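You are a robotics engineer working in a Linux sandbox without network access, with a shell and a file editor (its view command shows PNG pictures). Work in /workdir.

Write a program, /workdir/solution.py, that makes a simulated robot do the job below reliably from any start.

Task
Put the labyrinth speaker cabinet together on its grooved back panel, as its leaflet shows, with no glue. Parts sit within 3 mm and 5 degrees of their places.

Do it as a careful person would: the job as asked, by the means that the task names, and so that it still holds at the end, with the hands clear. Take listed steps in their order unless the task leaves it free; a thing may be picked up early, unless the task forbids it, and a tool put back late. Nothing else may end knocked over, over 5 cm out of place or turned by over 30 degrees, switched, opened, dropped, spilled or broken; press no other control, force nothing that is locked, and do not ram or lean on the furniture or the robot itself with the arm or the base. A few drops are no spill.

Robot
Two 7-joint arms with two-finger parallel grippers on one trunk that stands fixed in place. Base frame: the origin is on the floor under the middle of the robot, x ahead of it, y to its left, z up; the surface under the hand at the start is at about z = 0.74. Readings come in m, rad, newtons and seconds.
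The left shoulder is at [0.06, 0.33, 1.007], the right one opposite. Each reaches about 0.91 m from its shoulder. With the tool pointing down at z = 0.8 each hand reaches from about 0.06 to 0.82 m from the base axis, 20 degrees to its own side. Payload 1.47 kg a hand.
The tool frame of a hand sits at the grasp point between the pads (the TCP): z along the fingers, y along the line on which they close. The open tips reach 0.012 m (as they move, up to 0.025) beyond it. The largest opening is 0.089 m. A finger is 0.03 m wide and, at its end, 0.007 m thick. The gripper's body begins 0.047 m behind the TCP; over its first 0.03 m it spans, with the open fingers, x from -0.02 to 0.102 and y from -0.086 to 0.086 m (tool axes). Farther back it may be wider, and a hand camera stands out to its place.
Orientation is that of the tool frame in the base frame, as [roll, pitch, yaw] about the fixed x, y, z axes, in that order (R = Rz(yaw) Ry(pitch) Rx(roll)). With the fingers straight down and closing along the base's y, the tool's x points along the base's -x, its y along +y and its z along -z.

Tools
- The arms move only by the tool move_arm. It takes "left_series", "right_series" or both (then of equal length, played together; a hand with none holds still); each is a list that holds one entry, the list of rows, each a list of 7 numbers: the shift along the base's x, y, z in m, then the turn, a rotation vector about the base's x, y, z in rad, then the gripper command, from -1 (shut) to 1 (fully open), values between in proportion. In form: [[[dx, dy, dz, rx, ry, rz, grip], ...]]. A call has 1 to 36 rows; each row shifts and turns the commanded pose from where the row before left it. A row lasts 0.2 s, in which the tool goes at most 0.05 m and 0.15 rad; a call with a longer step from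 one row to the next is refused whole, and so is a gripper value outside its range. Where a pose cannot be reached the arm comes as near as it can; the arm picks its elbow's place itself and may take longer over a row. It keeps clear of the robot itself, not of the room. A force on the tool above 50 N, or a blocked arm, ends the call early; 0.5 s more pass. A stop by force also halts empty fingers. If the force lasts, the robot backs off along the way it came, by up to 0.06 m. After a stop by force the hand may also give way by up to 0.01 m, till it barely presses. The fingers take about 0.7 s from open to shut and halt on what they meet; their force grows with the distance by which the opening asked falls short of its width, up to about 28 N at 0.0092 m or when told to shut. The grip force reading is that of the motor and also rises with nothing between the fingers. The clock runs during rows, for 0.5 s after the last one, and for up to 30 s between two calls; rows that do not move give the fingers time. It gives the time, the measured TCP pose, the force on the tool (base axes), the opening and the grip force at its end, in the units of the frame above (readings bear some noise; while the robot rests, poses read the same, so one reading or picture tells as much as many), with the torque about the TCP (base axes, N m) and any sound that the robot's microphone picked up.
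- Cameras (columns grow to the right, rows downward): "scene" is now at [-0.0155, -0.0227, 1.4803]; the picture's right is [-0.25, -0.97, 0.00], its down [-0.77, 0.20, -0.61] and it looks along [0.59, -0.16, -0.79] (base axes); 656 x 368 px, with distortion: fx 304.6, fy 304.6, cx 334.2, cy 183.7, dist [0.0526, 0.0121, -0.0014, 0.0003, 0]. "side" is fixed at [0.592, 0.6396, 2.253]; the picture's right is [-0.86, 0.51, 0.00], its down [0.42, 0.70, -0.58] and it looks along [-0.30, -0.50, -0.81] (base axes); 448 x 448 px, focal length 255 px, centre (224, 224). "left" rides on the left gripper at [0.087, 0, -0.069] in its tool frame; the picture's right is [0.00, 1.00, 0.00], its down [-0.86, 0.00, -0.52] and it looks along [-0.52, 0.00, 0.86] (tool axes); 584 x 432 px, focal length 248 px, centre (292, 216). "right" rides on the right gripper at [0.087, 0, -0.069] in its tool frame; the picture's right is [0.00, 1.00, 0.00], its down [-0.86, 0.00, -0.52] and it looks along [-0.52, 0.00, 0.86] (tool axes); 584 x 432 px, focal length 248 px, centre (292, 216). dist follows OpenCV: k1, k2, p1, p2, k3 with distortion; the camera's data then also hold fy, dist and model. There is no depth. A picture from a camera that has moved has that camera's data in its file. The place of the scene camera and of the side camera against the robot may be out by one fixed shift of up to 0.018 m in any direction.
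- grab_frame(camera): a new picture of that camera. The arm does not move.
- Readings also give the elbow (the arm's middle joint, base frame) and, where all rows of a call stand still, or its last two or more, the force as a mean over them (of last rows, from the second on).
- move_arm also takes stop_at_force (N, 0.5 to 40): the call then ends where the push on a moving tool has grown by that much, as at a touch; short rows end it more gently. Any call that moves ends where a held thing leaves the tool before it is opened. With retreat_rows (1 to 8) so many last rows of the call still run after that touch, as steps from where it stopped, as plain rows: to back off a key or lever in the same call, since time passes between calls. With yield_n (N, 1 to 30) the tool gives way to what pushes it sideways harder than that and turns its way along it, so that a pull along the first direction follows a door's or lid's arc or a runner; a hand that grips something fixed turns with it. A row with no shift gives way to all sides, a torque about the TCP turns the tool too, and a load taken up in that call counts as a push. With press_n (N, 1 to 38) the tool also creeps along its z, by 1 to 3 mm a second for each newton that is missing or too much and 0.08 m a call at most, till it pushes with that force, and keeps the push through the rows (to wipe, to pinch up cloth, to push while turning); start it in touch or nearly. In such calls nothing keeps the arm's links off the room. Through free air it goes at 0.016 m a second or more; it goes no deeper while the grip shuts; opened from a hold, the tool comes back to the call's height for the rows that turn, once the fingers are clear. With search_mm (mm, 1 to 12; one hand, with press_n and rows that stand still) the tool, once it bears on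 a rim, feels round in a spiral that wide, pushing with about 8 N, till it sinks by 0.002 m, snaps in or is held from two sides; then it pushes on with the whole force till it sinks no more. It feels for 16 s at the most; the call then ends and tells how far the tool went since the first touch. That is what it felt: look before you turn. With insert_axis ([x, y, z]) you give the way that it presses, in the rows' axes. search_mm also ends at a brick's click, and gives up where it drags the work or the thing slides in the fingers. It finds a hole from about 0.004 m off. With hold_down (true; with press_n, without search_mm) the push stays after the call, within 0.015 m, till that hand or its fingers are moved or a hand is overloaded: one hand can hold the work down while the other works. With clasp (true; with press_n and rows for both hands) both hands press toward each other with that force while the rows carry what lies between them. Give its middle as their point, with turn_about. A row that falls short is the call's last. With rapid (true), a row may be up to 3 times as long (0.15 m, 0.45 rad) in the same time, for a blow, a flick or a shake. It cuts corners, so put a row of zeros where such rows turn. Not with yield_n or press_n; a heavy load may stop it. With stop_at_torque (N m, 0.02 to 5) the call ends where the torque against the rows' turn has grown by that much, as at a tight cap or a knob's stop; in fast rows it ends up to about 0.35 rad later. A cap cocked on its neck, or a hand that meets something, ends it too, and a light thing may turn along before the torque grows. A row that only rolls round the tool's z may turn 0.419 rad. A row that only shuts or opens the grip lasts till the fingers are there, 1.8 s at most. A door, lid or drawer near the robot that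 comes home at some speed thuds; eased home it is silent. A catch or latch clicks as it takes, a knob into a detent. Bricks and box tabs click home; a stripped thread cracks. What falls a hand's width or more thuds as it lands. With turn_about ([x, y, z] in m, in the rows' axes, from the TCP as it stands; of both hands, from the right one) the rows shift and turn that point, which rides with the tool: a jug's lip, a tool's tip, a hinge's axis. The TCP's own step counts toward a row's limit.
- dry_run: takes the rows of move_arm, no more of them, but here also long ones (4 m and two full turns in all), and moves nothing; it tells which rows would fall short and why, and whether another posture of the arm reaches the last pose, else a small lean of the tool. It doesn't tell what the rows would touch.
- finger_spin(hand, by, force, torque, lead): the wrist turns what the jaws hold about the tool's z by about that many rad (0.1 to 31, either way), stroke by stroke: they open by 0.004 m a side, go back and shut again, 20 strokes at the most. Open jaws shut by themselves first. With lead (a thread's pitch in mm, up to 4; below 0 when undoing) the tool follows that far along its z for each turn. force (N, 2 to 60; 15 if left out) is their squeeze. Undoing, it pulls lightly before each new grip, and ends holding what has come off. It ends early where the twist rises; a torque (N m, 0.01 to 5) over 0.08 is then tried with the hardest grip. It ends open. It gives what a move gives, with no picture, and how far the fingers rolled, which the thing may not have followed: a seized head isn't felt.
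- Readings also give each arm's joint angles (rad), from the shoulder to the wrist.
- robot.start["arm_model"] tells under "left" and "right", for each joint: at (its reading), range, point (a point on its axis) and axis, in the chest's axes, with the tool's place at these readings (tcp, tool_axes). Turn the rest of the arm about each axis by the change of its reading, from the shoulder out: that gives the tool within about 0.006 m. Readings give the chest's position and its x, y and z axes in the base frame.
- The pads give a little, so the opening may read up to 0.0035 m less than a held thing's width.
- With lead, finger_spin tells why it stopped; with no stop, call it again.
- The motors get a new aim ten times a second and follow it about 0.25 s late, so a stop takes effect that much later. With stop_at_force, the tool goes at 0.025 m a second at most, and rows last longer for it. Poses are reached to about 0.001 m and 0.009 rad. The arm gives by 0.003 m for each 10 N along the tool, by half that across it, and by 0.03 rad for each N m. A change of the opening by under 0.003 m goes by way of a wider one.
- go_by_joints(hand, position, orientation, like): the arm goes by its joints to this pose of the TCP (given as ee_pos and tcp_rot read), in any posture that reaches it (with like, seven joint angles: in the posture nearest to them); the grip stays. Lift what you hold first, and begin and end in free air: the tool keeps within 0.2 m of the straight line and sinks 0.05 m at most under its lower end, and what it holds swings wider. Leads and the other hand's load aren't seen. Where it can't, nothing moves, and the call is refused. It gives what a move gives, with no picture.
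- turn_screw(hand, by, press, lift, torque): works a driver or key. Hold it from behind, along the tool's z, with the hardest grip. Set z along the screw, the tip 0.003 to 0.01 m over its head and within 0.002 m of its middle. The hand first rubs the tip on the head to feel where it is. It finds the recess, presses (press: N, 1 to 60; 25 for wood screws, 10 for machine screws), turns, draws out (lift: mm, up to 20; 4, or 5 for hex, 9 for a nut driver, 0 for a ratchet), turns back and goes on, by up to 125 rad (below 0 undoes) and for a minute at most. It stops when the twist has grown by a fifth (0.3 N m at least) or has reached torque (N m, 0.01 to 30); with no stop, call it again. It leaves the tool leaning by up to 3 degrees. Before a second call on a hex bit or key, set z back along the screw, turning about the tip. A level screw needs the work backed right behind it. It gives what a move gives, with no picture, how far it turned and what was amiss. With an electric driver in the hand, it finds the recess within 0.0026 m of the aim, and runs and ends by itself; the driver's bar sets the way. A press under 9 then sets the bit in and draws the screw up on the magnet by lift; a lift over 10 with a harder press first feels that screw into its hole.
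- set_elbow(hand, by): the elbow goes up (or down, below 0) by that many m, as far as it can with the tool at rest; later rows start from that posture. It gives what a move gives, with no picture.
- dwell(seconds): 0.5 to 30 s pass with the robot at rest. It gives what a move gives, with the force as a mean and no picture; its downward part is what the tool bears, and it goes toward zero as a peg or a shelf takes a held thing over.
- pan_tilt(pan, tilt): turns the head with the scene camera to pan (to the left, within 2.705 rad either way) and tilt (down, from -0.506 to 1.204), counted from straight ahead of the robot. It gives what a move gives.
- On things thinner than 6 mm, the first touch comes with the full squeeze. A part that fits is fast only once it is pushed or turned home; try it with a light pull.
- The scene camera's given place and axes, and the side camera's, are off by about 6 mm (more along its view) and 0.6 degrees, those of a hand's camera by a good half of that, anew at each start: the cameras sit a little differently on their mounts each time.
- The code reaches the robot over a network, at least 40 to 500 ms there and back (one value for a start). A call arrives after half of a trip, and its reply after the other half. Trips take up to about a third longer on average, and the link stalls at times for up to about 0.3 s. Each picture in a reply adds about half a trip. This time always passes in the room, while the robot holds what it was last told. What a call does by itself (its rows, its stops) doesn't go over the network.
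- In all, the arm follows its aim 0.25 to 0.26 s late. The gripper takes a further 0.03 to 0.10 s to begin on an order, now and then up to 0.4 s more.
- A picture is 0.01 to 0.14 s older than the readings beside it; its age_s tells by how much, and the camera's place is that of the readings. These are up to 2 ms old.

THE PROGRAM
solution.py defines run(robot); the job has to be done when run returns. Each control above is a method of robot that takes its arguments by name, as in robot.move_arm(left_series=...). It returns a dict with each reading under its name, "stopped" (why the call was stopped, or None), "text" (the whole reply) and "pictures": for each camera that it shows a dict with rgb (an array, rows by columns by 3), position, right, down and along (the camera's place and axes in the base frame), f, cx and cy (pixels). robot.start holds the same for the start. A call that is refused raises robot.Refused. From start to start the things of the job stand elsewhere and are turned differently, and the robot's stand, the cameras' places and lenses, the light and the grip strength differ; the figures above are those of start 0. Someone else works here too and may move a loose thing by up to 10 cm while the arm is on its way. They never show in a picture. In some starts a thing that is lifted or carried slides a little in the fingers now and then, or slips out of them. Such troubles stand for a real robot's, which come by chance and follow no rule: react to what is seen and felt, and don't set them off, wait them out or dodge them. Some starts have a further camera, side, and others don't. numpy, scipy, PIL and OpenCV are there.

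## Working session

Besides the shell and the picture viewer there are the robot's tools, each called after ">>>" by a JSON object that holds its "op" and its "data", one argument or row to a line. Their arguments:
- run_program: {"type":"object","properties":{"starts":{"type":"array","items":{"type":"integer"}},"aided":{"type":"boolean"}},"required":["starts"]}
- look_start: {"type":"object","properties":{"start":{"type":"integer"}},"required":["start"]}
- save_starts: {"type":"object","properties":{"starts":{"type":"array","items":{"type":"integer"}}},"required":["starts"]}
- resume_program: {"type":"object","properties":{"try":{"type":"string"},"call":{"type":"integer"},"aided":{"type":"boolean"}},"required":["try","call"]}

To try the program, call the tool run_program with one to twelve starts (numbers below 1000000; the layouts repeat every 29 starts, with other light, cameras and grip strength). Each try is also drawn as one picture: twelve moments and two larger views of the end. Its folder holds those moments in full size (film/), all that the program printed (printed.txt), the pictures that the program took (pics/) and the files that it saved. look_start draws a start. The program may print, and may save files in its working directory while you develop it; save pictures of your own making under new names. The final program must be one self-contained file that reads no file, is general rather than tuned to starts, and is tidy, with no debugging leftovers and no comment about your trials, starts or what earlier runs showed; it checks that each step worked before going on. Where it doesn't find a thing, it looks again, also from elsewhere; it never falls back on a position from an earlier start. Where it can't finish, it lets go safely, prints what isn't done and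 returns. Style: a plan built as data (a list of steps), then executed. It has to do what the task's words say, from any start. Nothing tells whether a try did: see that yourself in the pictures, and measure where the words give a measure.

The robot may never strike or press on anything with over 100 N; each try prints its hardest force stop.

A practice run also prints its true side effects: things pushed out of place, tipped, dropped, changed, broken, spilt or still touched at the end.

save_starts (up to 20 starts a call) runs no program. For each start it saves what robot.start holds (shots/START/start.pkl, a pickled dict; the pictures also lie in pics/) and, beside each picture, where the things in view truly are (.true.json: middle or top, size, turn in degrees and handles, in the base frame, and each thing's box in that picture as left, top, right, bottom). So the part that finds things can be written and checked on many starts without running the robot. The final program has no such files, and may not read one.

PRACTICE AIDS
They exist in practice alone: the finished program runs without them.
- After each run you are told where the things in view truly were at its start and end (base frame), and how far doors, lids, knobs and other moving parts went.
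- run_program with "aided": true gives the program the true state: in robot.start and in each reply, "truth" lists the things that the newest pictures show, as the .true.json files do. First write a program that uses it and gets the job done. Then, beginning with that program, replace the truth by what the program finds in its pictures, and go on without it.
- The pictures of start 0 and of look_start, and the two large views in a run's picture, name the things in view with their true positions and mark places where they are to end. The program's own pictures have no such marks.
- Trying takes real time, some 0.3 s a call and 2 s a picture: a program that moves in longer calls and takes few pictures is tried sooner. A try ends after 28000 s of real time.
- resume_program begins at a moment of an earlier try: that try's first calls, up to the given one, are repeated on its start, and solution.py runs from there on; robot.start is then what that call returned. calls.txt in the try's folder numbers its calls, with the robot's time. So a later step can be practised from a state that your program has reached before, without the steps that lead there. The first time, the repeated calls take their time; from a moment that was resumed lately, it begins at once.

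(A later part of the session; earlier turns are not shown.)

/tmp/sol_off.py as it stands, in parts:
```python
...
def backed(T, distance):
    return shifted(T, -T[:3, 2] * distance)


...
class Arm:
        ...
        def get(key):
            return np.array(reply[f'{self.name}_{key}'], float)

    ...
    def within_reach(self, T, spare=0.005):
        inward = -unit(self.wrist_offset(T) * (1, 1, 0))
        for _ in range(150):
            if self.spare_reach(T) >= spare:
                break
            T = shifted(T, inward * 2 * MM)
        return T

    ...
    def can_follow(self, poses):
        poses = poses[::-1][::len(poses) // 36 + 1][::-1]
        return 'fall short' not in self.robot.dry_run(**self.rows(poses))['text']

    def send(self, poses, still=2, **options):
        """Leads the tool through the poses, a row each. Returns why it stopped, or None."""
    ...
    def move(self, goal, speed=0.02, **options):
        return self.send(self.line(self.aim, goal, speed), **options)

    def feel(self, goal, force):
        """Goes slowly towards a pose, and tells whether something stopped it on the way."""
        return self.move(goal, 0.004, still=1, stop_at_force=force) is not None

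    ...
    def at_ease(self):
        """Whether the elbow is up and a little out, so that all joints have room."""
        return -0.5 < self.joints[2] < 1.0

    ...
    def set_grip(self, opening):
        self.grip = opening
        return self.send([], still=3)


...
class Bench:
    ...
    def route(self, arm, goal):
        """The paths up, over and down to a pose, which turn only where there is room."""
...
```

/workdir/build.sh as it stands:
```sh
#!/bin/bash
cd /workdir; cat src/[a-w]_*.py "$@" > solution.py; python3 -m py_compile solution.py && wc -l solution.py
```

View /workdir/view/m0.png

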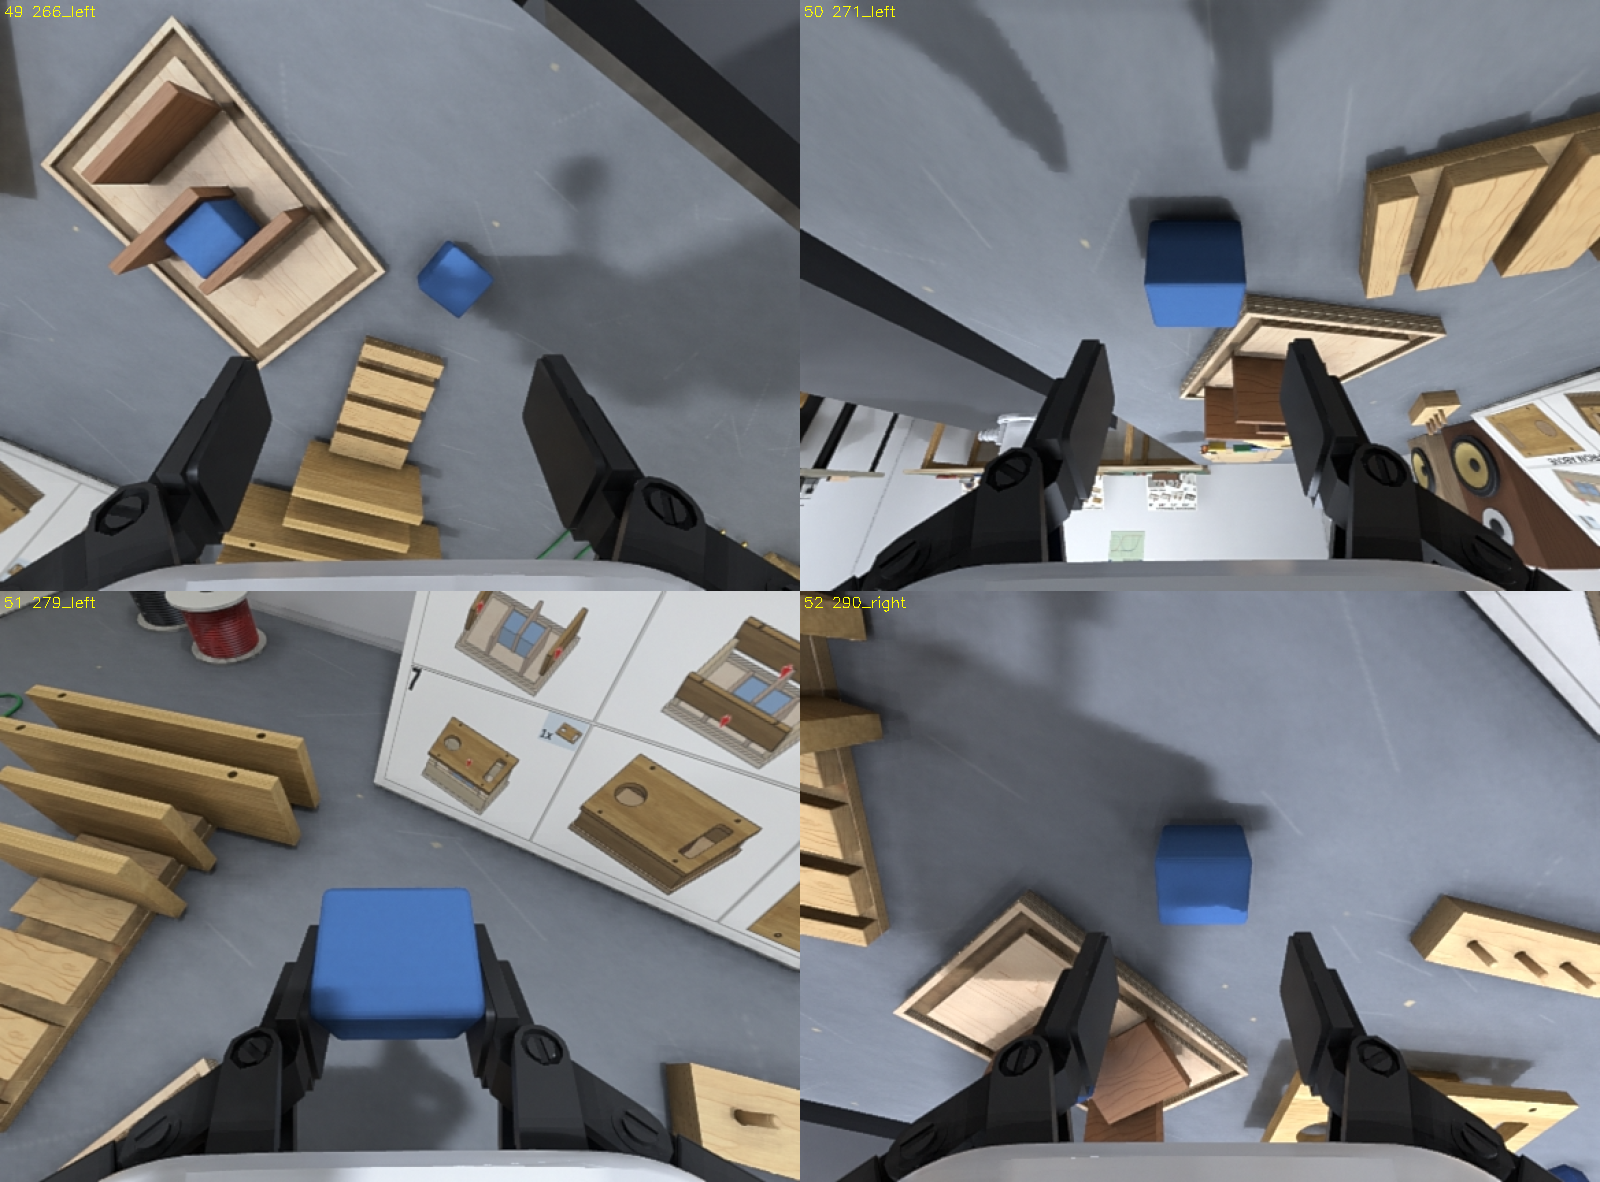

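```bash
cd /workdir && cat src/f_plan.py
```

```text
# ---------------------------------------------------------------- choosing grasps

@dataclass(frozen=True, eq=False)
class Grasp:
    """The tool's pose T on a part. Only a fitting grasp serves to put the part in its place, and only
    a square one to take it over. A part that is gripped across a corner may stay wider by the slack."""
    T: np.ndarray
    width: float
    opening: float
    cost: float
    fitting: bool
    square: bool
    slack: float = 0.0

    def hand(self, opening):
        """Points on the hand while it closes from this opening."""
        points, shut = gripper_points(opening), gripper_points(self.width)
        return np.vstack([points, shut[shut[:, 2] > points[:, 2].max()]])


def pinches(shape, closing, approach, anchors, depth, pitches, spare, cost=0.0, fitting=False, width=None):
    """Grasps whose fingers enter at the anchors (mm) and reach so deep, pitched about the pads."""
    width = width or 2 * shape.half[closing]
    found = []
    for anchor in np.array(anchors) * MM:
        pads = anchor + np.array(approach) * depth * MM / 2
        for pitch, flip in grid(pitches, (1, -1)):
            z, y = spin(AXES[closing] * pitch * DEG) @ approach, AXES[closing] * flip
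            T = pose(pads + z * (depth * MM / 2 - finger_reach(width)), axes=np.stack([np.cross(y, z), y, z], 1))
            body = gripper_points(width)[gripper_points(width)[:, 2] < -0.04]
            if box_distance(apply(T, body), np.eye(4), shape.half).min() > 5 * MM:
                off_centre = np.linalg.norm(np.cross(anchor, approach))
                found.append(Grasp(T, width, width + spare * MM, cost + abs(pitch) / 60 + 15 * off_centre,
                                   fitting, pitch == 0))
    return found


@lru_cache(None)
def gripper_points(opening):
    """Points on the gripper and the wrist, in the tool frame."""
    clouds = []
    for T, half in gripper_boxes(opening) + [(pose((0, 0, -0.24)), np.array([0.055, 0.055, 0.07]))]:
        spacing = 8 * MM if T[2, 3] > -0.03 else 16 * MM if T[2, 3] > -0.1 else 32 * MM
        clouds.append(apply(T, box_skin(half, spacing)))
    return np.vstack(clouds)


def board_grasps(shape):
    x, y, z = shape.half / MM
    along = [s for s in (0, 12, -12, 26, -26, 45, -45) if abs(s) < x - 12]
    grasps = pinches(shape, 1, -UP, [(s, 0, z) for s in along], 25, (0, 15, -15, 30, -30), 18, fitting=True)
    grasps += pinches(shape, 1, -AXES[0], [(x, 0, 0)], 25, (0, 30, -30), 18, cost=1.5)
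    flat = [(s, y, 0) for s in (0, 28, -28)]
    for depth, pitches, cost in ((2 * y - 1.5, (0,), 1), (2 * y - 4, (0,), 2), (2 * y - 6.5, (20, -20), 3)):
        grasps += pinches(shape, 2, -AXES[1], flat, depth, pitches, 16, cost)
    if shape is LONG_WALL:
        grasps += pinches(shape, 1, UP, [(s, 0, -z) for s in along[::2]], 25, (0, 30, -30), 18, cost=1)
    return grasps


def damper_grasps():
    pitches = (0, 15, -15, 30, -30, 45, -45, 60, -60)
    grasps = (pinches(DAMPER, 1, -UP, [(0, 0, 23)], 30, pitches, 16, fitting=True)
              + pinches(DAMPER, 1, -AXES[0], [(19.5, 0, 0)], 28, pitches[:7], 16)
              + pinches(DAMPER, 0, -UP, [(0, 0, 23)], 30, pitches, 18))
    slanting = [grasp for grasp in grasps if 25 * DEG < np.linalg.norm(lean_of(grasp.T)) < 50 * DEG]
    askew = [replace(grasp, T=pose(yaw=skew * DEG) @ grasp.T, opening=grasp.opening + 5 * MM, cost=grasp.cost + 1,
                     fitting=False, square=False, slack=9 * MM) for grasp, skew in product(slanting, (14, -14))]
    return grasps + askew


def dowel_grasps():
    grasps = pinches(DOWEL, 1, -UP, [(0, 0, 15)], 12, (0, 12, -12, 24, -24), 16, fitting=True)
    grasps += pinches(DOWEL, 1, -AXES[0], [(3, 0, 19)], 5, (0,), 12)
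    grasps += pinches(DOWEL, 2, -AXES[0], [(3, 0, 0), (3, 7, 0), (3, 13.5, 0)], 5, (0,), 8, cost=3)
    across = pinches(DOWEL, 1, -AXES[0], [(3, 0, 0), (3, 0, 10)], 5, (0,), 8, cost=3)
    for grasp, skew in [(grasp, skew * DEG) for grasp in across[:2] for skew in (15, -15, 30, -30, 50, -50, 70, -70)]:
        length, width = np.abs(spin(UP * skew)[:2, :2]) @ (0.03, 0.006)
        T, slack = grasp.T @ pose(yaw=skew) @ pose((0.0165 - length / 2, 0, 0)), width - grasp.width
        grasps.append(replace(grasp, T=T, opening=grasp.opening + slack, cost=5 + abs(skew), square=False, slack=slack))
    return grasps + across


def baffle_grasps():
    return [grasp for depth, cost in ((22, 0), (15, 0.5), (10.5, 1))
            for grasp in pinches(BAFFLE, 0, -UP, [(109.35, 0, 6)], depth, (0,), 13, cost, True, 21.3 * MM)]


def turns(*vectors):
    return [pose(axes=spin(np.array(v) * DEG)) for v in vectors]


@dataclass
class Handling:
    """How a kind of part may be held, the turns that leave it alike, and how it may be set down.
    Only the first so many of those turns serve to put it in its place."""
    grasps: list
    symmetries: list
    stances: list
    fitting_turns: int = 8


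FLIPS = turns((0, 0, 0), (0, 0, 180), (180, 0, 0), (0, 180, 0))
HANDLING = {
    DIVIDER: Handling(board_grasps(DIVIDER), FLIPS, FLIPS[:1]),
    SHORT_WALL: Handling(board_grasps(SHORT_WALL), FLIPS, FLIPS[:1]),
    LONG_WALL: Handling(board_grasps(LONG_WALL), FLIPS[:2], FLIPS[:1]),
    DAMPER: Handling(damper_grasps(), [a @ b for a in FLIPS for b in turns((0, 0, 0), (90, 0, 0))],
                     turns((0, 0, 0), (0, 90, 0))),
    DOWEL: Handling(dowel_grasps(), [a @ b for a in turns(*[(0, 0, k) for k in range(0, 180, 30)]) for b in FLIPS],
                    turns((0, 90, 0)), 4),
    BAFFLE: Handling(baffle_grasps(), FLIPS[:1], turns((0, 0, 0), (0, 0, 180))),
}


class Clutter:
    """A map of how deep each point of the table lies within things that are not part of the kit."""
    origin, cell, size = np.array([0.3, -0.7]), 0.005, (170, 260)

    def __init__(self, sights):
        cells = grid(*map(np.arange, self.size), [0]) * self.cell + np.r_[self.origin, TABLE]
        free, seen = np.zeros((2, len(cells)), bool)
        for sight in sights:
            row, column, shows = sight.locate(apply(inverse(sight.camera), cells))
            warmth = cv2.GaussianBlur(sight.view.warmth, (0, 0), 1)[row, column] - sight.view.arm.cast
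            usable = ~sight.hidden[row, column]
            free |= usable & (warmth < 0.06) & ~sight.glare[row, column]
            seen |= usable & shows & ~sight.covered[row, column]
        taken = (~free & (seen | (cells[:, 0] > 0.85))).reshape(self.size).astype(np.uint8)
        taken = cv2.morphologyEx(taken, cv2.MORPH_OPEN, np.ones((5, 5)))
        taken = cv2.morphologyEx(taken, cv2.MORPH_CLOSE, np.ones((7, 7)))
        inside, outside = [cv2.distanceTransform(mask, cv2.DIST_L2, 3) for mask in (taken, 1 - taken)]
        self.depth = (inside - outside) * self.cell

    def depth_at(self, points):
        index = np.clip((points[..., :2] - self.origin) / self.cell + 0.5, 0, np.array(self.size) - 1).astype(int)
        return self.depth[index[..., 0], index[..., 1]]

    def cost(self, points):
        """Reaching over clutter costs a little, and much where it is low enough to touch it.
        What stands at the back of the table is tall, and may lean back."""
        depth, height = self.depth_at(points), points[..., 2] - TABLE
        over = np.where(height < 0.26, depth + 0.01, 0).max(-1)
        tall = np.minimum(self.depth_at(points - AXES[0] * 0.3 * height[..., None]), depth)
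        into = np.where((points[..., 0] > OPEN_AIR_X) & (height < 0.26), tall, depth - 0.5 * height).max(-1)
        return 25 * np.maximum(over, 0) + 400 * np.maximum(into + 0.003, 0)


def clearance(points, bodies, radius=0.0):
    """For each cloud of points or balls, its distance from the table and the bodies, up to 3 cm."""
    far = radius + 0.03
    nearest = np.minimum(points[..., 2].min(-1) - TABLE, far)
    for body in bodies:
        T, half = body.where(), body.shape.half
        near = (np.abs(points - T[:3, 3]) < np.abs(T[:3, :3]) @ half + far).all(-1)
        distance = np.full(near.shape, np.inf)
        distance[near] = box_distance(points[near], T, half)
        nearest = np.minimum(nearest, distance.min(-1))
    return nearest - radius


SET_DOWN_COST, HANDOVER_COST, AWKWARD = 7.0, 12.0, 13.0
DRAG_OPENING = 4.5 * MM


class Planner:
    """Finds the cheapest way for the hands to get a part to one of its entries. An entry is a list
    of poses of the part that one hand must be able to pass through, with a fitting grasp if so asked."""

    def __init__(self, bench, part, entries, fitting=True):
        self.bench, self.part = bench, part
        self.handling = HANDLING[part.shape]
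        self.symmetries = np.array(self.handling.symmetries)
        self.obstacles = [body for body in bench.bodies if part not in (body, body.carrier)]
        self.grasps = list(self.handling.grasps)
        if isinstance(part.carrier, Arm):
            self.grasps.append(replace(part.carrier.grasp, T=inverse(part.T), square=False))
        self.own = np.array([grasp.cost for grasp in self.grasps])
        self.direct = {arm: self.entry_costs(arm, entries, fitting) for arm in bench.arms}
        self.value = {arm: self.direct[arm].min((1, 2)) for arm in bench.arms}
        self.stands = self.meetings = None

    def hand_costs(self, arm, tools, hand, usable=True):
        """The costs of bringing the points of a hand to the tool poses."""
        cost = np.where(usable, arm.strain(tools), np.inf)
        usable = np.isfinite(cost)
        if usable.any():
            points = apply(tools[usable], hand)
            room = np.minimum(clearance(points, self.obstacles),
                              clearance(arm.forearm(tools[usable]), self.obstacles, FOREARM_RADIUS))
            cost[usable] += (np.where(room < 0.7 * MM, np.inf, 2 * np.maximum(1 - room / (7 * MM), 0) ** 2)
                             + self.bench.clutter.cost(points))
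        return cost

    def costs(self, arm, poses, spare=None, fitting=False):
        """The costs of holding the part at the poses, by grasp, pose and symmetry."""
        turned = np.array(poses)[:, None] @ self.symmetries
        fits = np.arange(len(self.symmetries)) < self.handling.fitting_turns
        hands = [grasp.hand(grasp.width + spare if spare else grasp.opening) for grasp in self.grasps]
        return np.array([self.hand_costs(arm, turned @ grasp.T, hand, (fits & grasp.fitting) | (not fitting))
                         for grasp, hand in zip(self.grasps, hands)])

    def entry_costs(self, arm, entries, fitting):
        return np.stack([self.costs(arm, entry, 8 * MM, fitting).mean(1) for entry in entries], 1)

    def pick_costs(self):
        """The costs of picking the part up, by hand, grasp and symmetry."""
        tools = [self.part.where() @ self.symmetries @ grasp.T for grasp in self.grasps]
        return np.array([[self.hand_costs(arm, T, grasp.hand(grasp.opening)) + self.bench.bad_luck(arm, T) + grasp.cost
                          for grasp, T in zip(self.grasps, tools)] for arm in self.bench.arms])

    def choose_pluck(self):
        """How to pinch a board or damper from above by its edges, however it lies: hand and grasp, or None."""
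        T, shape, options = self.part.where(), self.part.shape, [(np.inf, None)]
        if shape in (DOWEL, BAFFLE):
            return None
        skin, thickness = box_skin(shape.half, 2 * MM) @ T[:3, :3].T, 2 * shape.half.min()
        headings = np.add.outer(np.arctan2(T[1, :3], T[0, :3]), (0, np.pi)).ravel()
        for heading, along, depth in grid(headings, np.arange(-48, 49, 12) * MM, np.arange(6, 40, 3) * MM):
            points = skin @ tool_axes(heading)
            points = points[np.abs(points[:, 0] - along) < 0.012]
            if abs(along) > shape.half.max() - 0.01 or not len(points):
                continue
            tip = points[:, 2].min() + depth
            held = points[points[:, 2] < tip, 1]
            width = np.ptp(held)
            if max(thickness, 0.75 * np.ptp(points[:, 1])) <= width + MM < WIDEST - 8 * MM:
                place = (along, held.min() + width / 2, tip - finger_reach(width))
                tool = pose(T[:3, 3], axes=tool_axes(heading)) @ pose(place)
                cost = 20 * abs(along) + 100 * width - 200 * min(depth, np.ptp(points[:, 2]))
                slack = width - thickness + 3 * MM
                grasp = Grasp(inverse(T) @ tool, thickness, width + 9 * MM, cost, False, False, slack)
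                options += [(cost + self.hand_costs(arm, tool[None], grasp.hand(grasp.opening))[0]
                             + self.bench.bad_luck(arm, tool), (arm, grasp)) for arm in self.bench.arms]
        return min(options, key=lambda option: option[0])[1]

    def clear_shifts(self):
        """The shifts by which the part can slide without pushing anything, each with the room that it gains."""
        T, shape = self.part.where(), self.part.shape
        skin, long_way = apply(T, shape.skin), T[:3, shape.half.argmax()]
        others = [(b.where(), b.shape.half) for b in self.obstacles if self.part.distance_from(b) < 0.16]
        directions = spin(np.outer(np.arange(24) * 15 * DEG, UP)) @ unit(long_way * (1, 1, 0))
        for length, direction in product((0.012, 0.025, 0.05, 0.09, 0.15), directions):
            path = skin + np.linspace(0, length, 8)[:, None, None] * direction
            rooms = np.array([box_distance(path, *other).min(1) for other in others]
                             + [-self.bench.clutter.depth_at(path).max(1)])
            if (rooms.min(1) > np.minimum(rooms[:, 0], 2 * MM) - MM).all() and path[-1, :, 0].min() > 0.27:
                yield direction * length, np.diff(np.minimum(rooms[:, ::7], 0.04)).sum()

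    def presses(self, arm):
        """Tool poses whose fingertips bear on the lying part. A dowel is held in the gap between them."""
        T, shape = self.part.where(), self.part.shape
        long_way = T[:3, shape.half.argmax()] * shape.half.max()
        tips, turn, top = gripper_points(DRAG_OPENING), 15, shape.half.min()
        if shape is DOWEL:
            tips, turn, top = grid((-0.015, 0, 0.015), [0], [finger_reach(DRAG_OPENING)]), 180, 2 * MM
        headings = np.arctan2(long_way[1], long_way[0]) + np.arange(0, 360, turn) * DEG
        for along, heading, lean in grid((0, 0.6, -0.6), headings, (0, 0.2, 0.35, 0.5, 0.7)):
            point = T[:3, 3] + long_way * along + UP * top
            axes = tool_axes(heading, np.cross(unit((point - arm.shoulder) * (1, 1, 0)), UP) * lean)
            points = tips @ axes.T
            yield pose(point - points[points[:, 2] < points[:, 2].min() + MM].mean(0), axes=axes)

    def choose_drag(self):
        """How to drag a lying part to where it can be picked up, or has more room: hand, tool pose and shift."""
        T, shape, hand, options = self.part.where(), self.part.shape, gripper_points(DRAG_OPENING), []
        if shape.depth_below(T) > shape.half.min() + 0.015:
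            return None
        presses = {arm: np.array(list(self.presses(arm))) for arm in self.bench.arms}
        for shift, gain in self.clear_shifts():
            picking = min((self.costs(arm, [shifted(T, shift)]).min((1, 2)) + self.own).min() for arm in presses)
            if picking > AWKWARD and gain < 8 * MM:
                continue
            afterwards = min(picking, 2 * AWKWARD) + 60 * np.linalg.norm(shift) - 100 * gain
            for arm, tools in presses.items() if afterwards < min(o[0] for o in options + [(np.inf,)]) else ():
                costs = np.zeros(len(tools))
                for step in np.linspace(0, shift, 2 + int(np.linalg.norm(shift) / 0.015)):
                    costs = np.maximum(costs, self.hand_costs(arm, pose(step) @ tools, hand, np.isfinite(costs)))
                costs += self.bench.bad_luck(arm, tools)
                costs += 30 * np.linalg.norm(apply(tools, [UP * finger_reach(0)])[:, 0] - T[:3, 3], axis=1)
                if np.isfinite(costs.min()):
                    options.append((costs.min() + afterwards, arm, tools[costs.argmin()], shift))
        return min(options, key=lambda option: option[0])[1:] if options else None

    def in_the_way(self):
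        """The fewest other parts that have to go, from the top down, before the part can be picked up."""
        everything = self.obstacles
        near = [b for b in everything if b.shape in HANDLING and self.part.distance_from(b) < 0.06]
        for count in range(4):
            options = []
            for group in combinations(near, count):
                self.obstacles = [body for body in everything if body not in group]
                options.append((self.pick_costs().min() + sum(8 * b.shape.half[0] for b in group), group))
            cost, group = min(options, key=lambda option: option[0], default=(np.inf, ()))
            if np.isfinite(cost):
                return sorted(group, key=lambda b: -b.where()[2, 3])
        raise Astray('lies where the fingers cannot get at it', self.part)

    def find_meetings(self, place):
        """For each hand and grasp, the ways to offer the part: (cost, other grasp, symmetry, pose)."""
        meetings = {arm: [[] for _ in self.grasps] for arm in self.bench.arms}
        for i, given in enumerate(self.grasps):
            boxes = gripper_boxes(given.opening)
            for j, taken in enumerate(self.grasps):
                tools = self.symmetries @ taken.T
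                chosen = np.flatnonzero(taken.square & (np.abs(tools[:, :3, 2] @ given.T[:3, 2] + 0.1) < 0.45))
                points = apply(inverse(given.T) @ tools[chosen], gripper_points(taken.opening))
                rooms = np.min([box_distance(points, T, half).min(-1) for T, half in boxes], axis=0)
                for k, room in zip(chosen[rooms > 3 * MM], rooms[rooms > 3 * MM]):
                    for giver, taker in (self.bench.arms, self.bench.arms[::-1]):
                        poses = offers(given.T, tools[k], giver, place)
                        cost = giver.strain(poses @ given.T) + taker.strain(poses @ tools[k]) + max(2 - room / 0.006, 0)
                        meetings[giver][i].append((cost.min(), j, k, poses[cost.argmin()]))
        return meetings

    def allow_regrasps(self, handovers):
        """Lowers the value of each grasp by what setting the part down or handing it over can gain."""
        arms = self.bench.arms
        if self.stands is None:
            self.stands = self.bench.free_stands(self.part)
            self.standing = {arm: self.costs(arm, self.stands) for arm in arms}
        if handovers and self.meetings is None:
            self.meetings = self.find_meetings(np.r_[self.stands[0][:2, 3], 0.92])
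        for _ in range(3):
            self.onward = SET_DOWN_COST + np.min([(self.standing[arm].min(2) + (self.own + self.value[arm])[:, None])
                                                  [:len(self.handling.grasps)].min(0) for arm in arms], axis=0)
            for arm in arms:
                self.value[arm] = np.minimum(self.value[arm], (self.standing[arm].min(2) + self.onward).min(1))
                for i in range(len(self.grasps)) if self.meetings else ():
                    self.value[arm][i] = min(self.value[arm][i], self.best_meeting(arm, i)[0])

    def best_meeting(self, arm, i):
        value = self.value[self.bench.other(arm)]
        options = [(cost + HANDOVER_COST + self.own[j] + value[j], j, k, T) for cost, j, k, T in self.meetings[arm][i]]
        return min(options, key=lambda option: option[0], default=(np.inf,))

    def widen_until(self, total):
        for limit, handovers in ((SET_DOWN_COST + 3, False), (SET_DOWN_COST + HANDOVER_COST + 3, True)):
            if total() > limit:
                self.allow_regrasps(handovers)
        if not np.isfinite(total()):
            raise Blocked('cannot be held in any useful way', self.part)

    def choose_pick(self):
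        """The hand, the grasp and the symmetry with which to pick the part up."""
        arms, costs = self.bench.arms, self.pick_costs()
        awkward = self.part.shape is DOWEL and costs.min() > AWKWARD and self.bench.hemmed_in.count(self.part) < 3
        if not np.isfinite(costs.min()) or (awkward and self.choose_drag()):
            raise Blocked('is hemmed in', self.part)

        def totals():
            return costs + np.array([self.value[arm] for arm in arms])[..., None]

        self.widen_until(lambda: totals().min())
        a, i, k = np.unravel_index(totals().argmin(), costs.shape)
        return arms[a], self.grasps[i], self.symmetries[k]

    def choose_move(self):
        """What the hand that holds the part does next, as the name of a move and its arguments."""
        arm = self.part.carrier
        direct = self.direct[arm][-1]
        self.widen_until(lambda: self.value[arm][-1] - 4)
        if direct.min() <= self.value[arm][-1]:
            entry, k = np.unravel_index(direct.argmin(), direct.shape)
            return 'enter', self.symmetries[k], entry
        costs = self.standing[arm][-1] + self.onward[:, None]
        if self.meetings is None or costs.min() <= self.best_meeting(arm, -1)[0]:
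            stand, k = np.unravel_index(costs.argmin(), costs.shape)
            return 'set down', self.symmetries[k], self.stands[stand]
        _, j, k, T = self.best_meeting(arm, -1)
        return 'hand over', self.symmetries[k], (self.grasps[j], T @ self.symmetries[k])


def offers(given, taken, giver, place):
    """Poses of a part at which two hands with these grasps lean alike, each from its own side."""
    down, across = unit(given[:3, 2] + taken[:3, 2]), unit(given[:3, 2] - taken[:3, 2])
    own = np.stack([across, down, np.cross(across, down)], 1)
    poses = []
    for yaw in (0, 0.5, -0.5):
        pointing = spin(UP * yaw) @ (0, -giver.side, 0)
        axes = np.stack([pointing, -UP, np.cross(pointing, -UP)], 1) @ own.T
        poses.append(pose(place - axes @ (given[:3, 3] + taken[:3, 3]) / 2, axes=axes))
    return np.array(poses)
```

```bash
cd /workdir && cat src/e_arm.py
```

```text
# ---------------------------------------------------------------- arms

WIDEST = 0.089
WRIST_OFFSET, FOREARM_RADIUS = 0.076, 0.05
FELL_SHORT = 'fell short'
PRESS_DOWN = dict(insert_axis=[0, 0, -1])


class Arm:
    """One arm. T is the measured pose of its tool and aim the pose that it was last sent to."""

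    def __init__(self, robot, name, report):
        self.robot, self.name, self.report = robot, name, report
        self.side = 1 if name == 'left' else -1
        self.shoulder = np.array([0.06, 0.33 * self.side, 1.007])
        self.parking = pose((0.5, 0.6 * self.side, 1.03), axes=tool_axes(150 * DEG * self.side))
        self.mount = CAMERA_MOUNT.copy()
        self.cast = 0.0
        self.read(robot.start)
        self.aim = self.T.copy()
        self.grip = WIDEST
        self.load = self.grasp = None

    def read(self, reply):
        def get(key):
            return np.array(reply[f'{self.name}_{key}'], float)

        self.T = pose(get('ee_pos'), axes=Rotation.from_euler('xyz', get('tcp_rot')).as_matrix())
        self.force = get('mean force' if f'{self.name}_mean force' in reply else 'contact_force')
        self.torque = get('torque')
        self.opening = float(get('gripper_width'))
        self.joints = get('joint angles')

    def where(self, tools=None):
        return self.T if tools is None else tools[self.name]

    def wrist_offset(self, T):
        return T[..., :3, 3] - 0.247 * T[..., :3, 2] - self.shoulder

    def bearing(self, T):
        offset = self.wrist_offset(T)
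        return np.arctan2(offset[..., 1], offset[..., 0])

    def wrist_angle(self, T):
        """Roughly the last joint's angle at this pose."""
        return wrap(self.side * (heading_of(T) - self.bearing(T)) - np.pi + 0.1)

    def forearm(self, T):
        """For each of many tool poses, the middles of balls that cover the end of the forearm."""
        offset, z = self.wrist_offset(T), T[:, :3, 2]
        axis = unit(np.cross(offset, z))
        joint = offset - WRIST_OFFSET * np.cross(z, axis)
        return self.shoulder + np.stack([joint * along + axis * aside for along, aside in
                                         ((1, -0.03), (1, 0.06), (0.93, 0.055), (0.84, 0.02))], axis=1)

    def spare_reach(self, T):
        """How far the arm is from being stretched at this pose."""
        offset = self.wrist_offset(T)
        along = (offset * T[..., :3, 2]).sum(-1)
        across = np.sqrt(np.maximum((offset ** 2).sum(-1) - along ** 2, 0))
        return 0.649 - np.hypot(along, across - WRIST_OFFSET)

    def strain(self, T):
        """How awkward these tool poses are for the arm; infinite where it cannot take them."""
        spare, wrist = self.spare_reach(T), np.abs(self.wrist_angle(T))
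        lean = np.arccos(np.clip(-T[..., 2, 2], -1, 1))
        cost = 40 * np.maximum(0.06 - spare, 0) + 3 * np.maximum(wrist - 2.1, 0) + 2 * lean ** 2
        near = self.wrist_offset(T)[..., 0] < 0.19
        return np.where((spare < 0.006) | (wrist > 2.65) | (lean > 66 * DEG) | near, np.inf, cost)

    def within_reach(self, T, spare=0.005):
        inward = -unit(self.wrist_offset(T) * (1, 1, 0))
        for _ in range(150):
            if self.spare_reach(T) >= spare:
                break
            T = shifted(T, inward * 2 * MM)
        return T

    def rows(self, poses):
        grip = float(np.clip(2 * self.grip / WIDEST - 1, -1, 1))
        rows = [[float(v) for v in np.concatenate(gap(a, b))] + [grip] for a, b in zip([self.aim] + poses, poses)]
        return {f'{self.name}_series': [rows]}

    def can_follow(self, poses):
        poses = poses[::-1][::len(poses) // 36 + 1][::-1]
        return 'fall short' not in self.robot.dry_run(**self.rows(poses))['text']

    def send(self, poses, still=2, **options):
        """Leads the tool through the poses, a row each. Returns why it stopped, or None."""
        path = [self.aim]
        for T in poses:
            shift, turn = gap(path[-1], T)
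            count = int(max(np.linalg.norm(shift) / 0.049, np.linalg.norm(turn) / 0.149)) + 1
            path += [pose(T[:3, 3] - shift * left, axes=spin(-turn * left) @ T[:3, :3])
                     for left in np.arange(count)[::-1] / count]
        path = path[1:] + path[-1:] * still
        for first in range(0, len(path), 36):
            batch = path[first:first + 36]
            stop = self.take(self.robot.move_arm(**self.rows(batch), **options), batch[-1], 'press_n' in options)
            if stop:
                return stop
        return None

    def take(self, reply, goal, pressed=False):
        """Takes in the reply to a move. Returns why the tool stopped short of its goal, or None."""
        self.report(reply)
        shift, turn = gap(self.T, goal)
        astray = not pressed and (np.linalg.norm(shift) > 8 * MM or np.linalg.norm(turn) > 0.05)
        stop = reply['stopped'] or (FELL_SHORT if astray else None)
        there = np.linalg.norm(shift) < 1.5 * MM and np.linalg.norm(turn) < 0.015
        self.aim = goal if there and not stop and not pressed else self.T.copy()
        if self.load and ('left the tool' in str(stop) or self.opening < max(self.grasp.width - 5 * MM, 1.5 * MM)):
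            raise Astray('has left the fingers', self.let_go())
        return stop

    def let_go(self):
        part, self.load = self.load, None
        part.pass_to(None)
        return part

    def line(self, start, goal, speed=0.04, laps=0):
        heading, lean = heading_of(start), lean_of(start)
        turn, bend = wrap(heading_of(goal) - heading) + 2 * np.pi * laps, lean_of(goal) - lean
        shift = goal[:3, 3] - start[:3, 3]
        steps = max(np.linalg.norm(shift) / speed, (abs(turn) + np.linalg.norm(bend)) / min(0.14, 6 * speed))
        count = int(np.ceil(steps - 1e-3))
        return [pose(start[:3, 3] + shift * s, axes=tool_axes(heading + turn * s, lean + bend * s))
                for s in np.arange(1, count + 1) / max(count, 1)]

    def swing(self, start, goal):
        """The path to a pose, turning the way round that the wrist allows."""
        now = self.joints[6] + wrap(self.wrist_angle(start) - self.joints[6])
        turn = wrap(heading_of(goal) - heading_of(start)) - self.bearing(goal) + self.bearing(start)
        laps = np.round((self.wrist_angle(goal) - now - self.side * turn) / (2 * np.pi))
        return self.line(start, goal, laps=self.side * laps)

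    def move(self, goal, speed=0.02, **options):
        return self.send(self.line(self.aim, goal, speed), **options)

    def feel(self, goal, force):
        """Goes slowly towards a pose, and tells whether something stopped it on the way."""
        return self.move(goal, 0.004, still=1, stop_at_force=force) is not None

    def settle(self, goal, tolerance=0.6 * MM, lever=0.05, tries=4):
        """Goes to a pose and corrects it by the readings. Tells whether something stopped the tool."""
        if self.move(goal, 0.008, still=1, stop_at_force=6):
            return True
        for _ in range(tries):
            shift, turn = gap(self.T, goal)
            if max(np.linalg.norm(shift), lever * np.linalg.norm(turn)) < tolerance:
                break
            self.aim = pose(goal[:3, 3] - 0.8 * shift, axes=spin(-0.8 * turn) @ goal[:3, :3])
            self.send([goal], still=1)
        return False

    def at_ease(self):
        """Whether the elbow is up and a little out, so that all joints have room."""
        return -0.5 < self.joints[2] < 1.0

    def fly(self, goal):
        """Goes by the joints, through free air, into an easy posture at the pose or else on the way there."""
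        ahead = pose((0.55, 0.25 * self.side, 1.0), axes=DOWNWARD)
        ahead[:3, :3] = tool_axes(heading_of(goal) + self.bearing(ahead) - self.bearing(goal))
        for T in (goal, ahead, self.parking):
            posture = [-self.side * self.bearing(T) - 0.3, 0.6, 0.4, 1.7, -0.2, 1.2, self.wrist_angle(T)]
            try:
                return self.take(self.robot.go_by_joints(
                    hand=self.name, position=T[:3, 3].tolist(), like=[float(angle) for angle in posture],
                    orientation=Rotation.from_matrix(T[:3, :3]).as_euler('xyz').tolist()), T)
            except self.robot.Refused:
                continue
        return None

    def set_grip(self, opening):
        self.grip = opening
        return self.send([], still=3)
```

```bash
cd /workdir && cat > solution.py <<'E'
import cv2, numpy as np
def run(robot):
    s = robot.start
    for k in ('left_ee_pos','left_tcp_rot','left_joint angles','left_elbow','left_contact_force'):
        print(k, s.get(k))
    for cam in ('scene','side','right'):
        try:
            r = robot.grab_frame(camera=cam)
            cv2.imwrite(f'/workdir/view/k_{cam}.png', np.asarray(r['pictures'][cam]['rgb'])[..., ::-1])
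        except Exception as e:
            print(cam, e)
    print({k: r.get(k) for k in ('left_ee_pos','left_tcp_rot','left_joint angles','left_elbow')})
E
```

```text
(no output)
```

>>> {"op": "resume_program", "data": {
  "try": "049_start339",
  "call": 256
}}

```text
start 339: the program ran to its end; ended at 465 s after 3 calls; force stops 0; side effects: none; picture: runs/050_start339/film.png
truly, at the start (base frame, m): grooved back panel middle [0.469, -0.06, 0.747], turned -110.0 degrees; long wall middle [0.748, 0.196, 0.778], turned -77.0 degrees; long wall middle [0.709, 0.187, 0.778], turned -77.0 degrees; short wall middle [0.67, 0.177, 0.778], turned -77.0 degrees; short wall middle [0.631, 0.168, 0.778], turned -77.0 degrees; walnut divider middle [0.592, 0.159, 0.778], turned -77.0 degrees; walnut divider middle [0.553, 0.15, 0.778], turned -77.0 degrees; walnut divider middle [0.514, 0.141, 0.778], turned -77.0 degrees; foam damper middle [0.685, 0.002, 0.763], turned 75.0 degrees; foam damper middle [0.7, -0.09, 0.763], turned 111.0 degrees; short dowel middle [0.699, -0.235, 0.764], turned -75.0 degrees; bamboo baffle middle [0.514, -0.358, 0.774], turned -68.0 degrees; yellow capacitor middle [0.36, -0.705, 0.75], turned -6.0 degrees; blue terminal pack middle [0.48, -0.705, 0.75], turned -3.0 degrees; black coil middle [0.33, -0.79, 0.75], turned -90.0 degrees; green resistor pack middle [0.435, -0.785, 0.749], turned 6.0 degrees
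truly, at the end (base frame, m): grooved back panel middle [0.466, -0.061, 0.747], turned -111.0 degrees; long wall middle [0.748, 0.196, 0.778], turned -77.0 degrees; long wall middle [0.709, 0.187, 0.778], turned -77.0 degrees; short wall middle [0.67, 0.177, 0.778], turned -77.0 degrees; short wall middle [0.631, 0.168, 0.778], turned -77.0 degrees; walnut divider middle [0.426, -0.116, 0.779], turned -21.0 degrees; walnut divider middle [0.473, -0.099, 0.769], turned -21.0 degrees; walnut divider middle [0.462, -0.018, 0.779], turned -21.0 degrees; foam damper middle [0.472, -0.047, 0.778], turned 69.0 degrees; foam damper middle [0.66, -0.059, 0.763], turned -150.0 degrees; short dowel middle [0.699, -0.235, 0.764], turned -75.0 degrees; bamboo baffle middle [0.514, -0.358, 0.774], turned -68.0 degrees; panel rack middle [0.631, 0.168, 0.75], turned -77.0 degrees; dowel block middle [0.714, -0.287, 0.75], turned -75.0 degrees; leaflet middle [0.912, -0.155, 0.873], turned -91.0 degrees; black banana plug middle [0.53, 0.605, 0.746], turned -90.0 degrees
left_ee_pos [0.5005, 0.5996, 1.0274]
left_tcp_rot [3.14, -0.002, -0.518]
left_joint angles [0.363, 0.229, -1.019, 1.707, 0.202, 1.319, -1.213]
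left_elbow [0.1615, 0.3394, 1.2837]
left_contact_force [-0.4, -0.4, 0.5]
{'left_ee_pos': None, 'left_tcp_rot': None, 'left_joint angles': None, 'left_elbow': None}
```

>>> {"op": "resume_program", "data": {
  "try": "049_start339",
  "call": 246
}}

```text
start 339: the program ran to its end; ended at 445 s after 3 calls; force stops 0; side effects: lb foam1 is still touched; picture: runs/051_start339/film.png
truly, at the start (base frame, m): grooved back panel middle [0.469, -0.06, 0.747], turned -110.0 degrees; long wall middle [0.748, 0.196, 0.778], turned -77.0 degrees; long wall middle [0.709, 0.187, 0.778], turned -77.0 degrees; short wall middle [0.67, 0.177, 0.778], turned -77.0 degrees; short wall middle [0.631, 0.168, 0.778], turned -77.0 degrees; walnut divider middle [0.592, 0.159, 0.778], turned -77.0 degrees; walnut divider middle [0.553, 0.15, 0.778], turned -77.0 degrees; walnut divider middle [0.514, 0.141, 0.778], turned -77.0 degrees; foam damper middle [0.685, 0.002, 0.763], turned 75.0 degrees; foam damper middle [0.7, -0.09, 0.763], turned 111.0 degrees; short dowel middle [0.699, -0.235, 0.764], turned -75.0 degrees; bamboo baffle middle [0.514, -0.358, 0.774], turned -68.0 degrees; yellow capacitor middle [0.36, -0.705, 0.75], turned -6.0 degrees; blue terminal pack middle [0.48, -0.705, 0.75], turned -3.0 degrees; black coil middle [0.33, -0.79, 0.75], turned -90.0 degrees; green resistor pack middle [0.435, -0.785, 0.749], turned 6.0 degrees
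truly, at the end (base frame, m): grooved back panel middle [0.469, -0.061, 0.747], turned -110.0 degrees; long wall middle [0.748, 0.196, 0.778], turned -77.0 degrees; long wall middle [0.709, 0.187, 0.778], turned -77.0 degrees; short wall middle [0.67, 0.177, 0.778], turned -77.0 degrees; short wall middle [0.631, 0.168, 0.778], turned -77.0 degrees; walnut divider middle [0.43, -0.113, 0.779], turned -20.0 degrees; walnut divider middle [0.483, -0.079, 0.779], turned -20.0 degrees; walnut divider middle [0.465, -0.019, 0.779], turned -20.0 degrees; foam damper middle [0.474, -0.049, 0.778], turned 70.0 degrees; foam damper middle [0.66, -0.059, 0.764], turned -150.0 degrees; bamboo baffle middle [0.514, -0.358, 0.774], turned -68.0 degrees; dowel block middle [0.714, -0.287, 0.75], turned -75.0 degrees; panel rack middle [0.631, 0.168, 0.75], turned -77.0 degrees; leaflet middle [0.912, -0.155, 0.873], turned -91.0 degrees; blue terminal pack middle [0.48, -0.705, 0.75], turned -3.0 degrees; panel rest middle [0.512, -0.353, 0.754], turned -68.0 degrees
left_ee_pos [0.6493, -0.0659, 0.7681]
left_tcp_rot [3.133, -1.077, 0.532]
left_joint angles [0.977, 1.087, -0.213, 1.246, -1.136, 1.0, 2.173]
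left_elbow [0.2265, 0.1014, 1.0957]
left_contact_force [-0.4, -0.4, 0.5]
{'left_ee_pos': None, 'left_tcp_rot': None, 'left_joint angles': None, 'left_elbow': None}
```

```bash
cd /workdir && python - <<'E'
import cv2, numpy as np, glob
d=sorted(glob.glob('runs/05*_start339'))[-1]
a=cv2.imread('view/k_scene.png'); print(a.shape)
a=cv2.resize(a[40:260,150:480],None,fx=4,fy=4,interpolation=cv2.INTER_CUBIC)
cv2.imwrite('view/m0.png',a)
E
```

```text
(368, 656, 3)
```

View /workdir/view/m0.png

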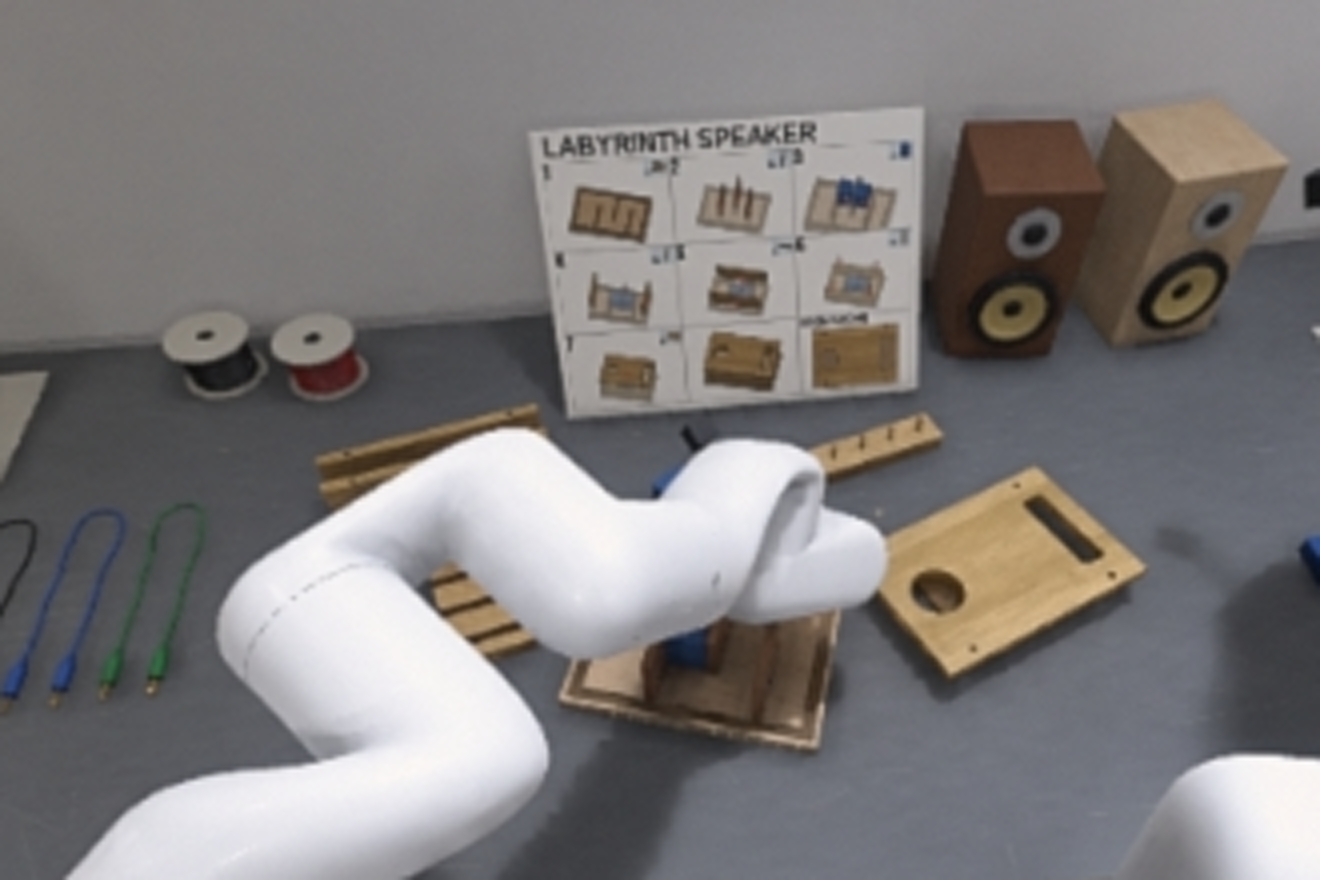

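```bash
cd /workdir && cat > exp/k1.py <<'E'


def run(robot):
    np.set_printoptions(suppress=True, precision=3, linewidth=200)
    b = Bench(robot); arm = b.arms[0]
    def see(tag):
        r = robot.grab_frame(camera='scene')
        ts = r.get('truth'); ts = ts.get('things', []) if isinstance(ts, dict) else ts
        cv2.imwrite(f'/workdir/view/k_{tag}.png', np.asarray(r['pictures']['scene']['rgb'])[..., ::-1])
        print(tag, arm.T[:3, 3], arm.joints, arm.force, [(np.array(t['centre']), t.get('tilt')) for t in ts if 'divider' in t['name']])
    arm.grip = arm.opening
    see('start')
    print(arm.set_grip(0.056)); see('open')
    print(arm.feel(backed(arm.aim, 0.012), 8)); see('b12')
    print(arm.move(arm.within_reach(backed(arm.aim, 0.06)))); see('b72')
    rise, over, sink = b.route(arm, arm.parking)
    print('rise', len(rise), rise[-1][:3, 3], 'over', len(over), [T[:3, 3] for T in over[:8]])
    print(arm.can_follow(rise + over + sink), arm.at_ease())
    path = rise + over + sink
    for k in range(0, min(len(path), 12), 2):
        print(arm.send(path[k:k + 2])); see(f'p{k}')
E
./build.sh exp/k1.py
```

```text
2310 solution.py
```

>>> {"op": "resume_program", "data": {
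  "try": "049_start339",
  "call": 246,
  "aided": true
}}

```text
start 339: the program ran to its end; ended at 460 s after 20 calls; force stops 0; side effects: none; picture: runs/052_start339/film.png
truly, at the start (base frame, m): grooved back panel middle [0.469, -0.06, 0.747], turned -110.0 degrees; long wall middle [0.748, 0.196, 0.778], turned -77.0 degrees; long wall middle [0.709, 0.187, 0.778], turned -77.0 degrees; short wall middle [0.67, 0.177, 0.778], turned -77.0 degrees; short wall middle [0.631, 0.168, 0.778], turned -77.0 degrees; walnut divider middle [0.592, 0.159, 0.778], turned -77.0 degrees; walnut divider middle [0.553, 0.15, 0.778], turned -77.0 degrees; walnut divider middle [0.514, 0.141, 0.778], turned -77.0 degrees; foam damper middle [0.685, 0.002, 0.763], turned 75.0 degrees; foam damper middle [0.7, -0.09, 0.763], turned 111.0 degrees; short dowel middle [0.699, -0.235, 0.764], turned -75.0 degrees; bamboo baffle middle [0.514, -0.358, 0.774], turned -68.0 degrees; yellow capacitor middle [0.36, -0.705, 0.75], turned -6.0 degrees; blue terminal pack middle [0.48, -0.705, 0.75], turned -3.0 degrees; black coil middle [0.33, -0.79, 0.75], turned -90.0 degrees; green resistor pack middle [0.435, -0.785, 0.749], turned 6.0 degrees
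truly, at the end (base frame, m): grooved back panel middle [0.469, -0.061, 0.747], turned -110.0 degrees; long wall middle [0.748, 0.196, 0.778], turned -77.0 degrees; long wall middle [0.709, 0.187, 0.778], turned -77.0 degrees; short wall middle [0.67, 0.177, 0.778], turned -77.0 degrees; short wall middle [0.631, 0.168, 0.778], turned -77.0 degrees; walnut divider middle [0.43, -0.113, 0.779], turned -20.0 degrees; walnut divider middle [0.482, -0.079, 0.779], turned -20.0 degrees; walnut divider middle [0.464, -0.019, 0.779], turned -20.0 degrees; foam damper middle [0.474, -0.049, 0.778], turned 70.0 degrees; foam damper middle [0.66, -0.059, 0.763], turned -150.0 degrees; bamboo baffle middle [0.514, -0.358, 0.774], turned -68.0 degrees; panel rack middle [0.631, 0.168, 0.75], turned -77.0 degrees; blue terminal pack middle [0.48, -0.705, 0.75], turned -3.0 degrees; green banana plug middle [0.53, 0.445, 0.746], turned -90.0 degrees; yellow capacitor middle [0.36, -0.705, 0.75], turned -6.0 degrees; green banana plug middle [0.53, 0.485, 0.746], turned -90.0 degrees
start [ 0.649 -0.066  0.768] [ 0.977  1.087 -0.213  1.246 -1.136  1.     2.173] [-0.4 -0.4  0.5] [(array([ 0.43 , -0.113,  0.779]), 0), (array([ 0.483, -0.079,  0.779]), 0), (array([ 0.465, -0.019,  0.779]), 0)]
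None
open [ 0.649 -0.066  0.768] [ 0.977  1.089 -0.213  1.246 -1.136  1.     2.175] [0.   0.04 0.  ] [(array([ 0.43 , -0.113,  0.779]), 0), (array([ 0.483, -0.079,  0.779]), 0), (array([ 0.465, -0.019,  0.779]), 0)]
False
b12 [ 0.639 -0.072  0.774] [ 0.995  1.066 -0.209  1.267 -1.131  1.016  2.178] [-0.7 -0.4 -0.2] [(array([ 0.43 , -0.113,  0.779]), 0), (array([ 0.482, -0.079,  0.779]), 0), (array([ 0.465, -0.019,  0.779]), 0)]
None
b72 [ 0.593 -0.098  0.802] [ 1.077  0.976 -0.187  1.34  -1.105  1.098  2.187] [-0.28  0.2  -0.15] [(array([ 0.43 , -0.113,  0.779]), 0), (array([ 0.464, -0.019,  0.779]), 0)]
rise 4 [ 0.593 -0.098  0.854] over 19 [array([ 0.588, -0.061,  0.864]), array([ 0.583, -0.024,  0.873]), array([0.578, 0.012, 0.882]), array([0.573, 0.049, 0.891]), array([0.568, 0.086, 0.901]), array([0.563, 0.122, 0.91 ]), array([0.559, 0.159, 0.919]), array([0.554, 0.196, 0.928])]
True True
None
p0 [ 0.593 -0.098  0.837] [ 1.08   0.908 -0.187  1.363 -1.094  1.119  2.142] [-0.03  0.34  0.28] [(array([ 0.43 , -0.113,  0.779]), 0), (array([ 0.482, -0.079,  0.779]), 0), (array([ 0.464, -0.019,  0.779]), 0)]
None
p2 [ 0.594 -0.098  0.855] [ 1.082  0.876 -0.185  1.368 -1.087  1.133  2.112] [-0.01  0.23  0.16] [(array([ 0.43 , -0.113,  0.779]), 0), (array([ 0.482, -0.079,  0.779]), 0), (array([ 0.464, -0.019,  0.779]), 0)]
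None
p4 [ 0.583 -0.024  0.875] [ 1.     0.599 -0.18   1.717 -1.105  0.984  2.004] [-0.09  0.45 -0.18] [(array([ 0.43 , -0.113,  0.779]), 0), (array([ 0.482, -0.079,  0.779]), 0), (array([ 0.464, -0.019,  0.779]), 0)]
None
p6 [0.573 0.047 0.891] [ 0.895  0.375 -0.187  1.969 -1.101  0.841  1.827] [-0.02  0.1  -0.21] [(array([ 0.43 , -0.113,  0.779]), 0), (array([ 0.482, -0.079,  0.779]), 0), (array([ 0.464, -0.019,  0.779]), 0)]
None
p8 [0.564 0.123 0.911] [ 0.771  0.169 -0.211  2.159 -1.023  0.728  1.538] [-0.38  0.17 -0.07] [(array([ 0.43 , -0.113,  0.779]), 0), (array([ 0.482, -0.079,  0.779]), 0), (array([ 0.464, -0.019,  0.779]), 0)]
None
p10 [0.553 0.197 0.928] [ 0.66   0.003 -0.264  2.295 -0.894  0.641  1.166] [-0.08  0.19 -0.02] [(array([ 0.43 , -0.113,  0.779]), 0), (array([ 0.482, -0.079,  0.779]), 0), (array([ 0.464, -0.019,  0.779]), 0)]
```

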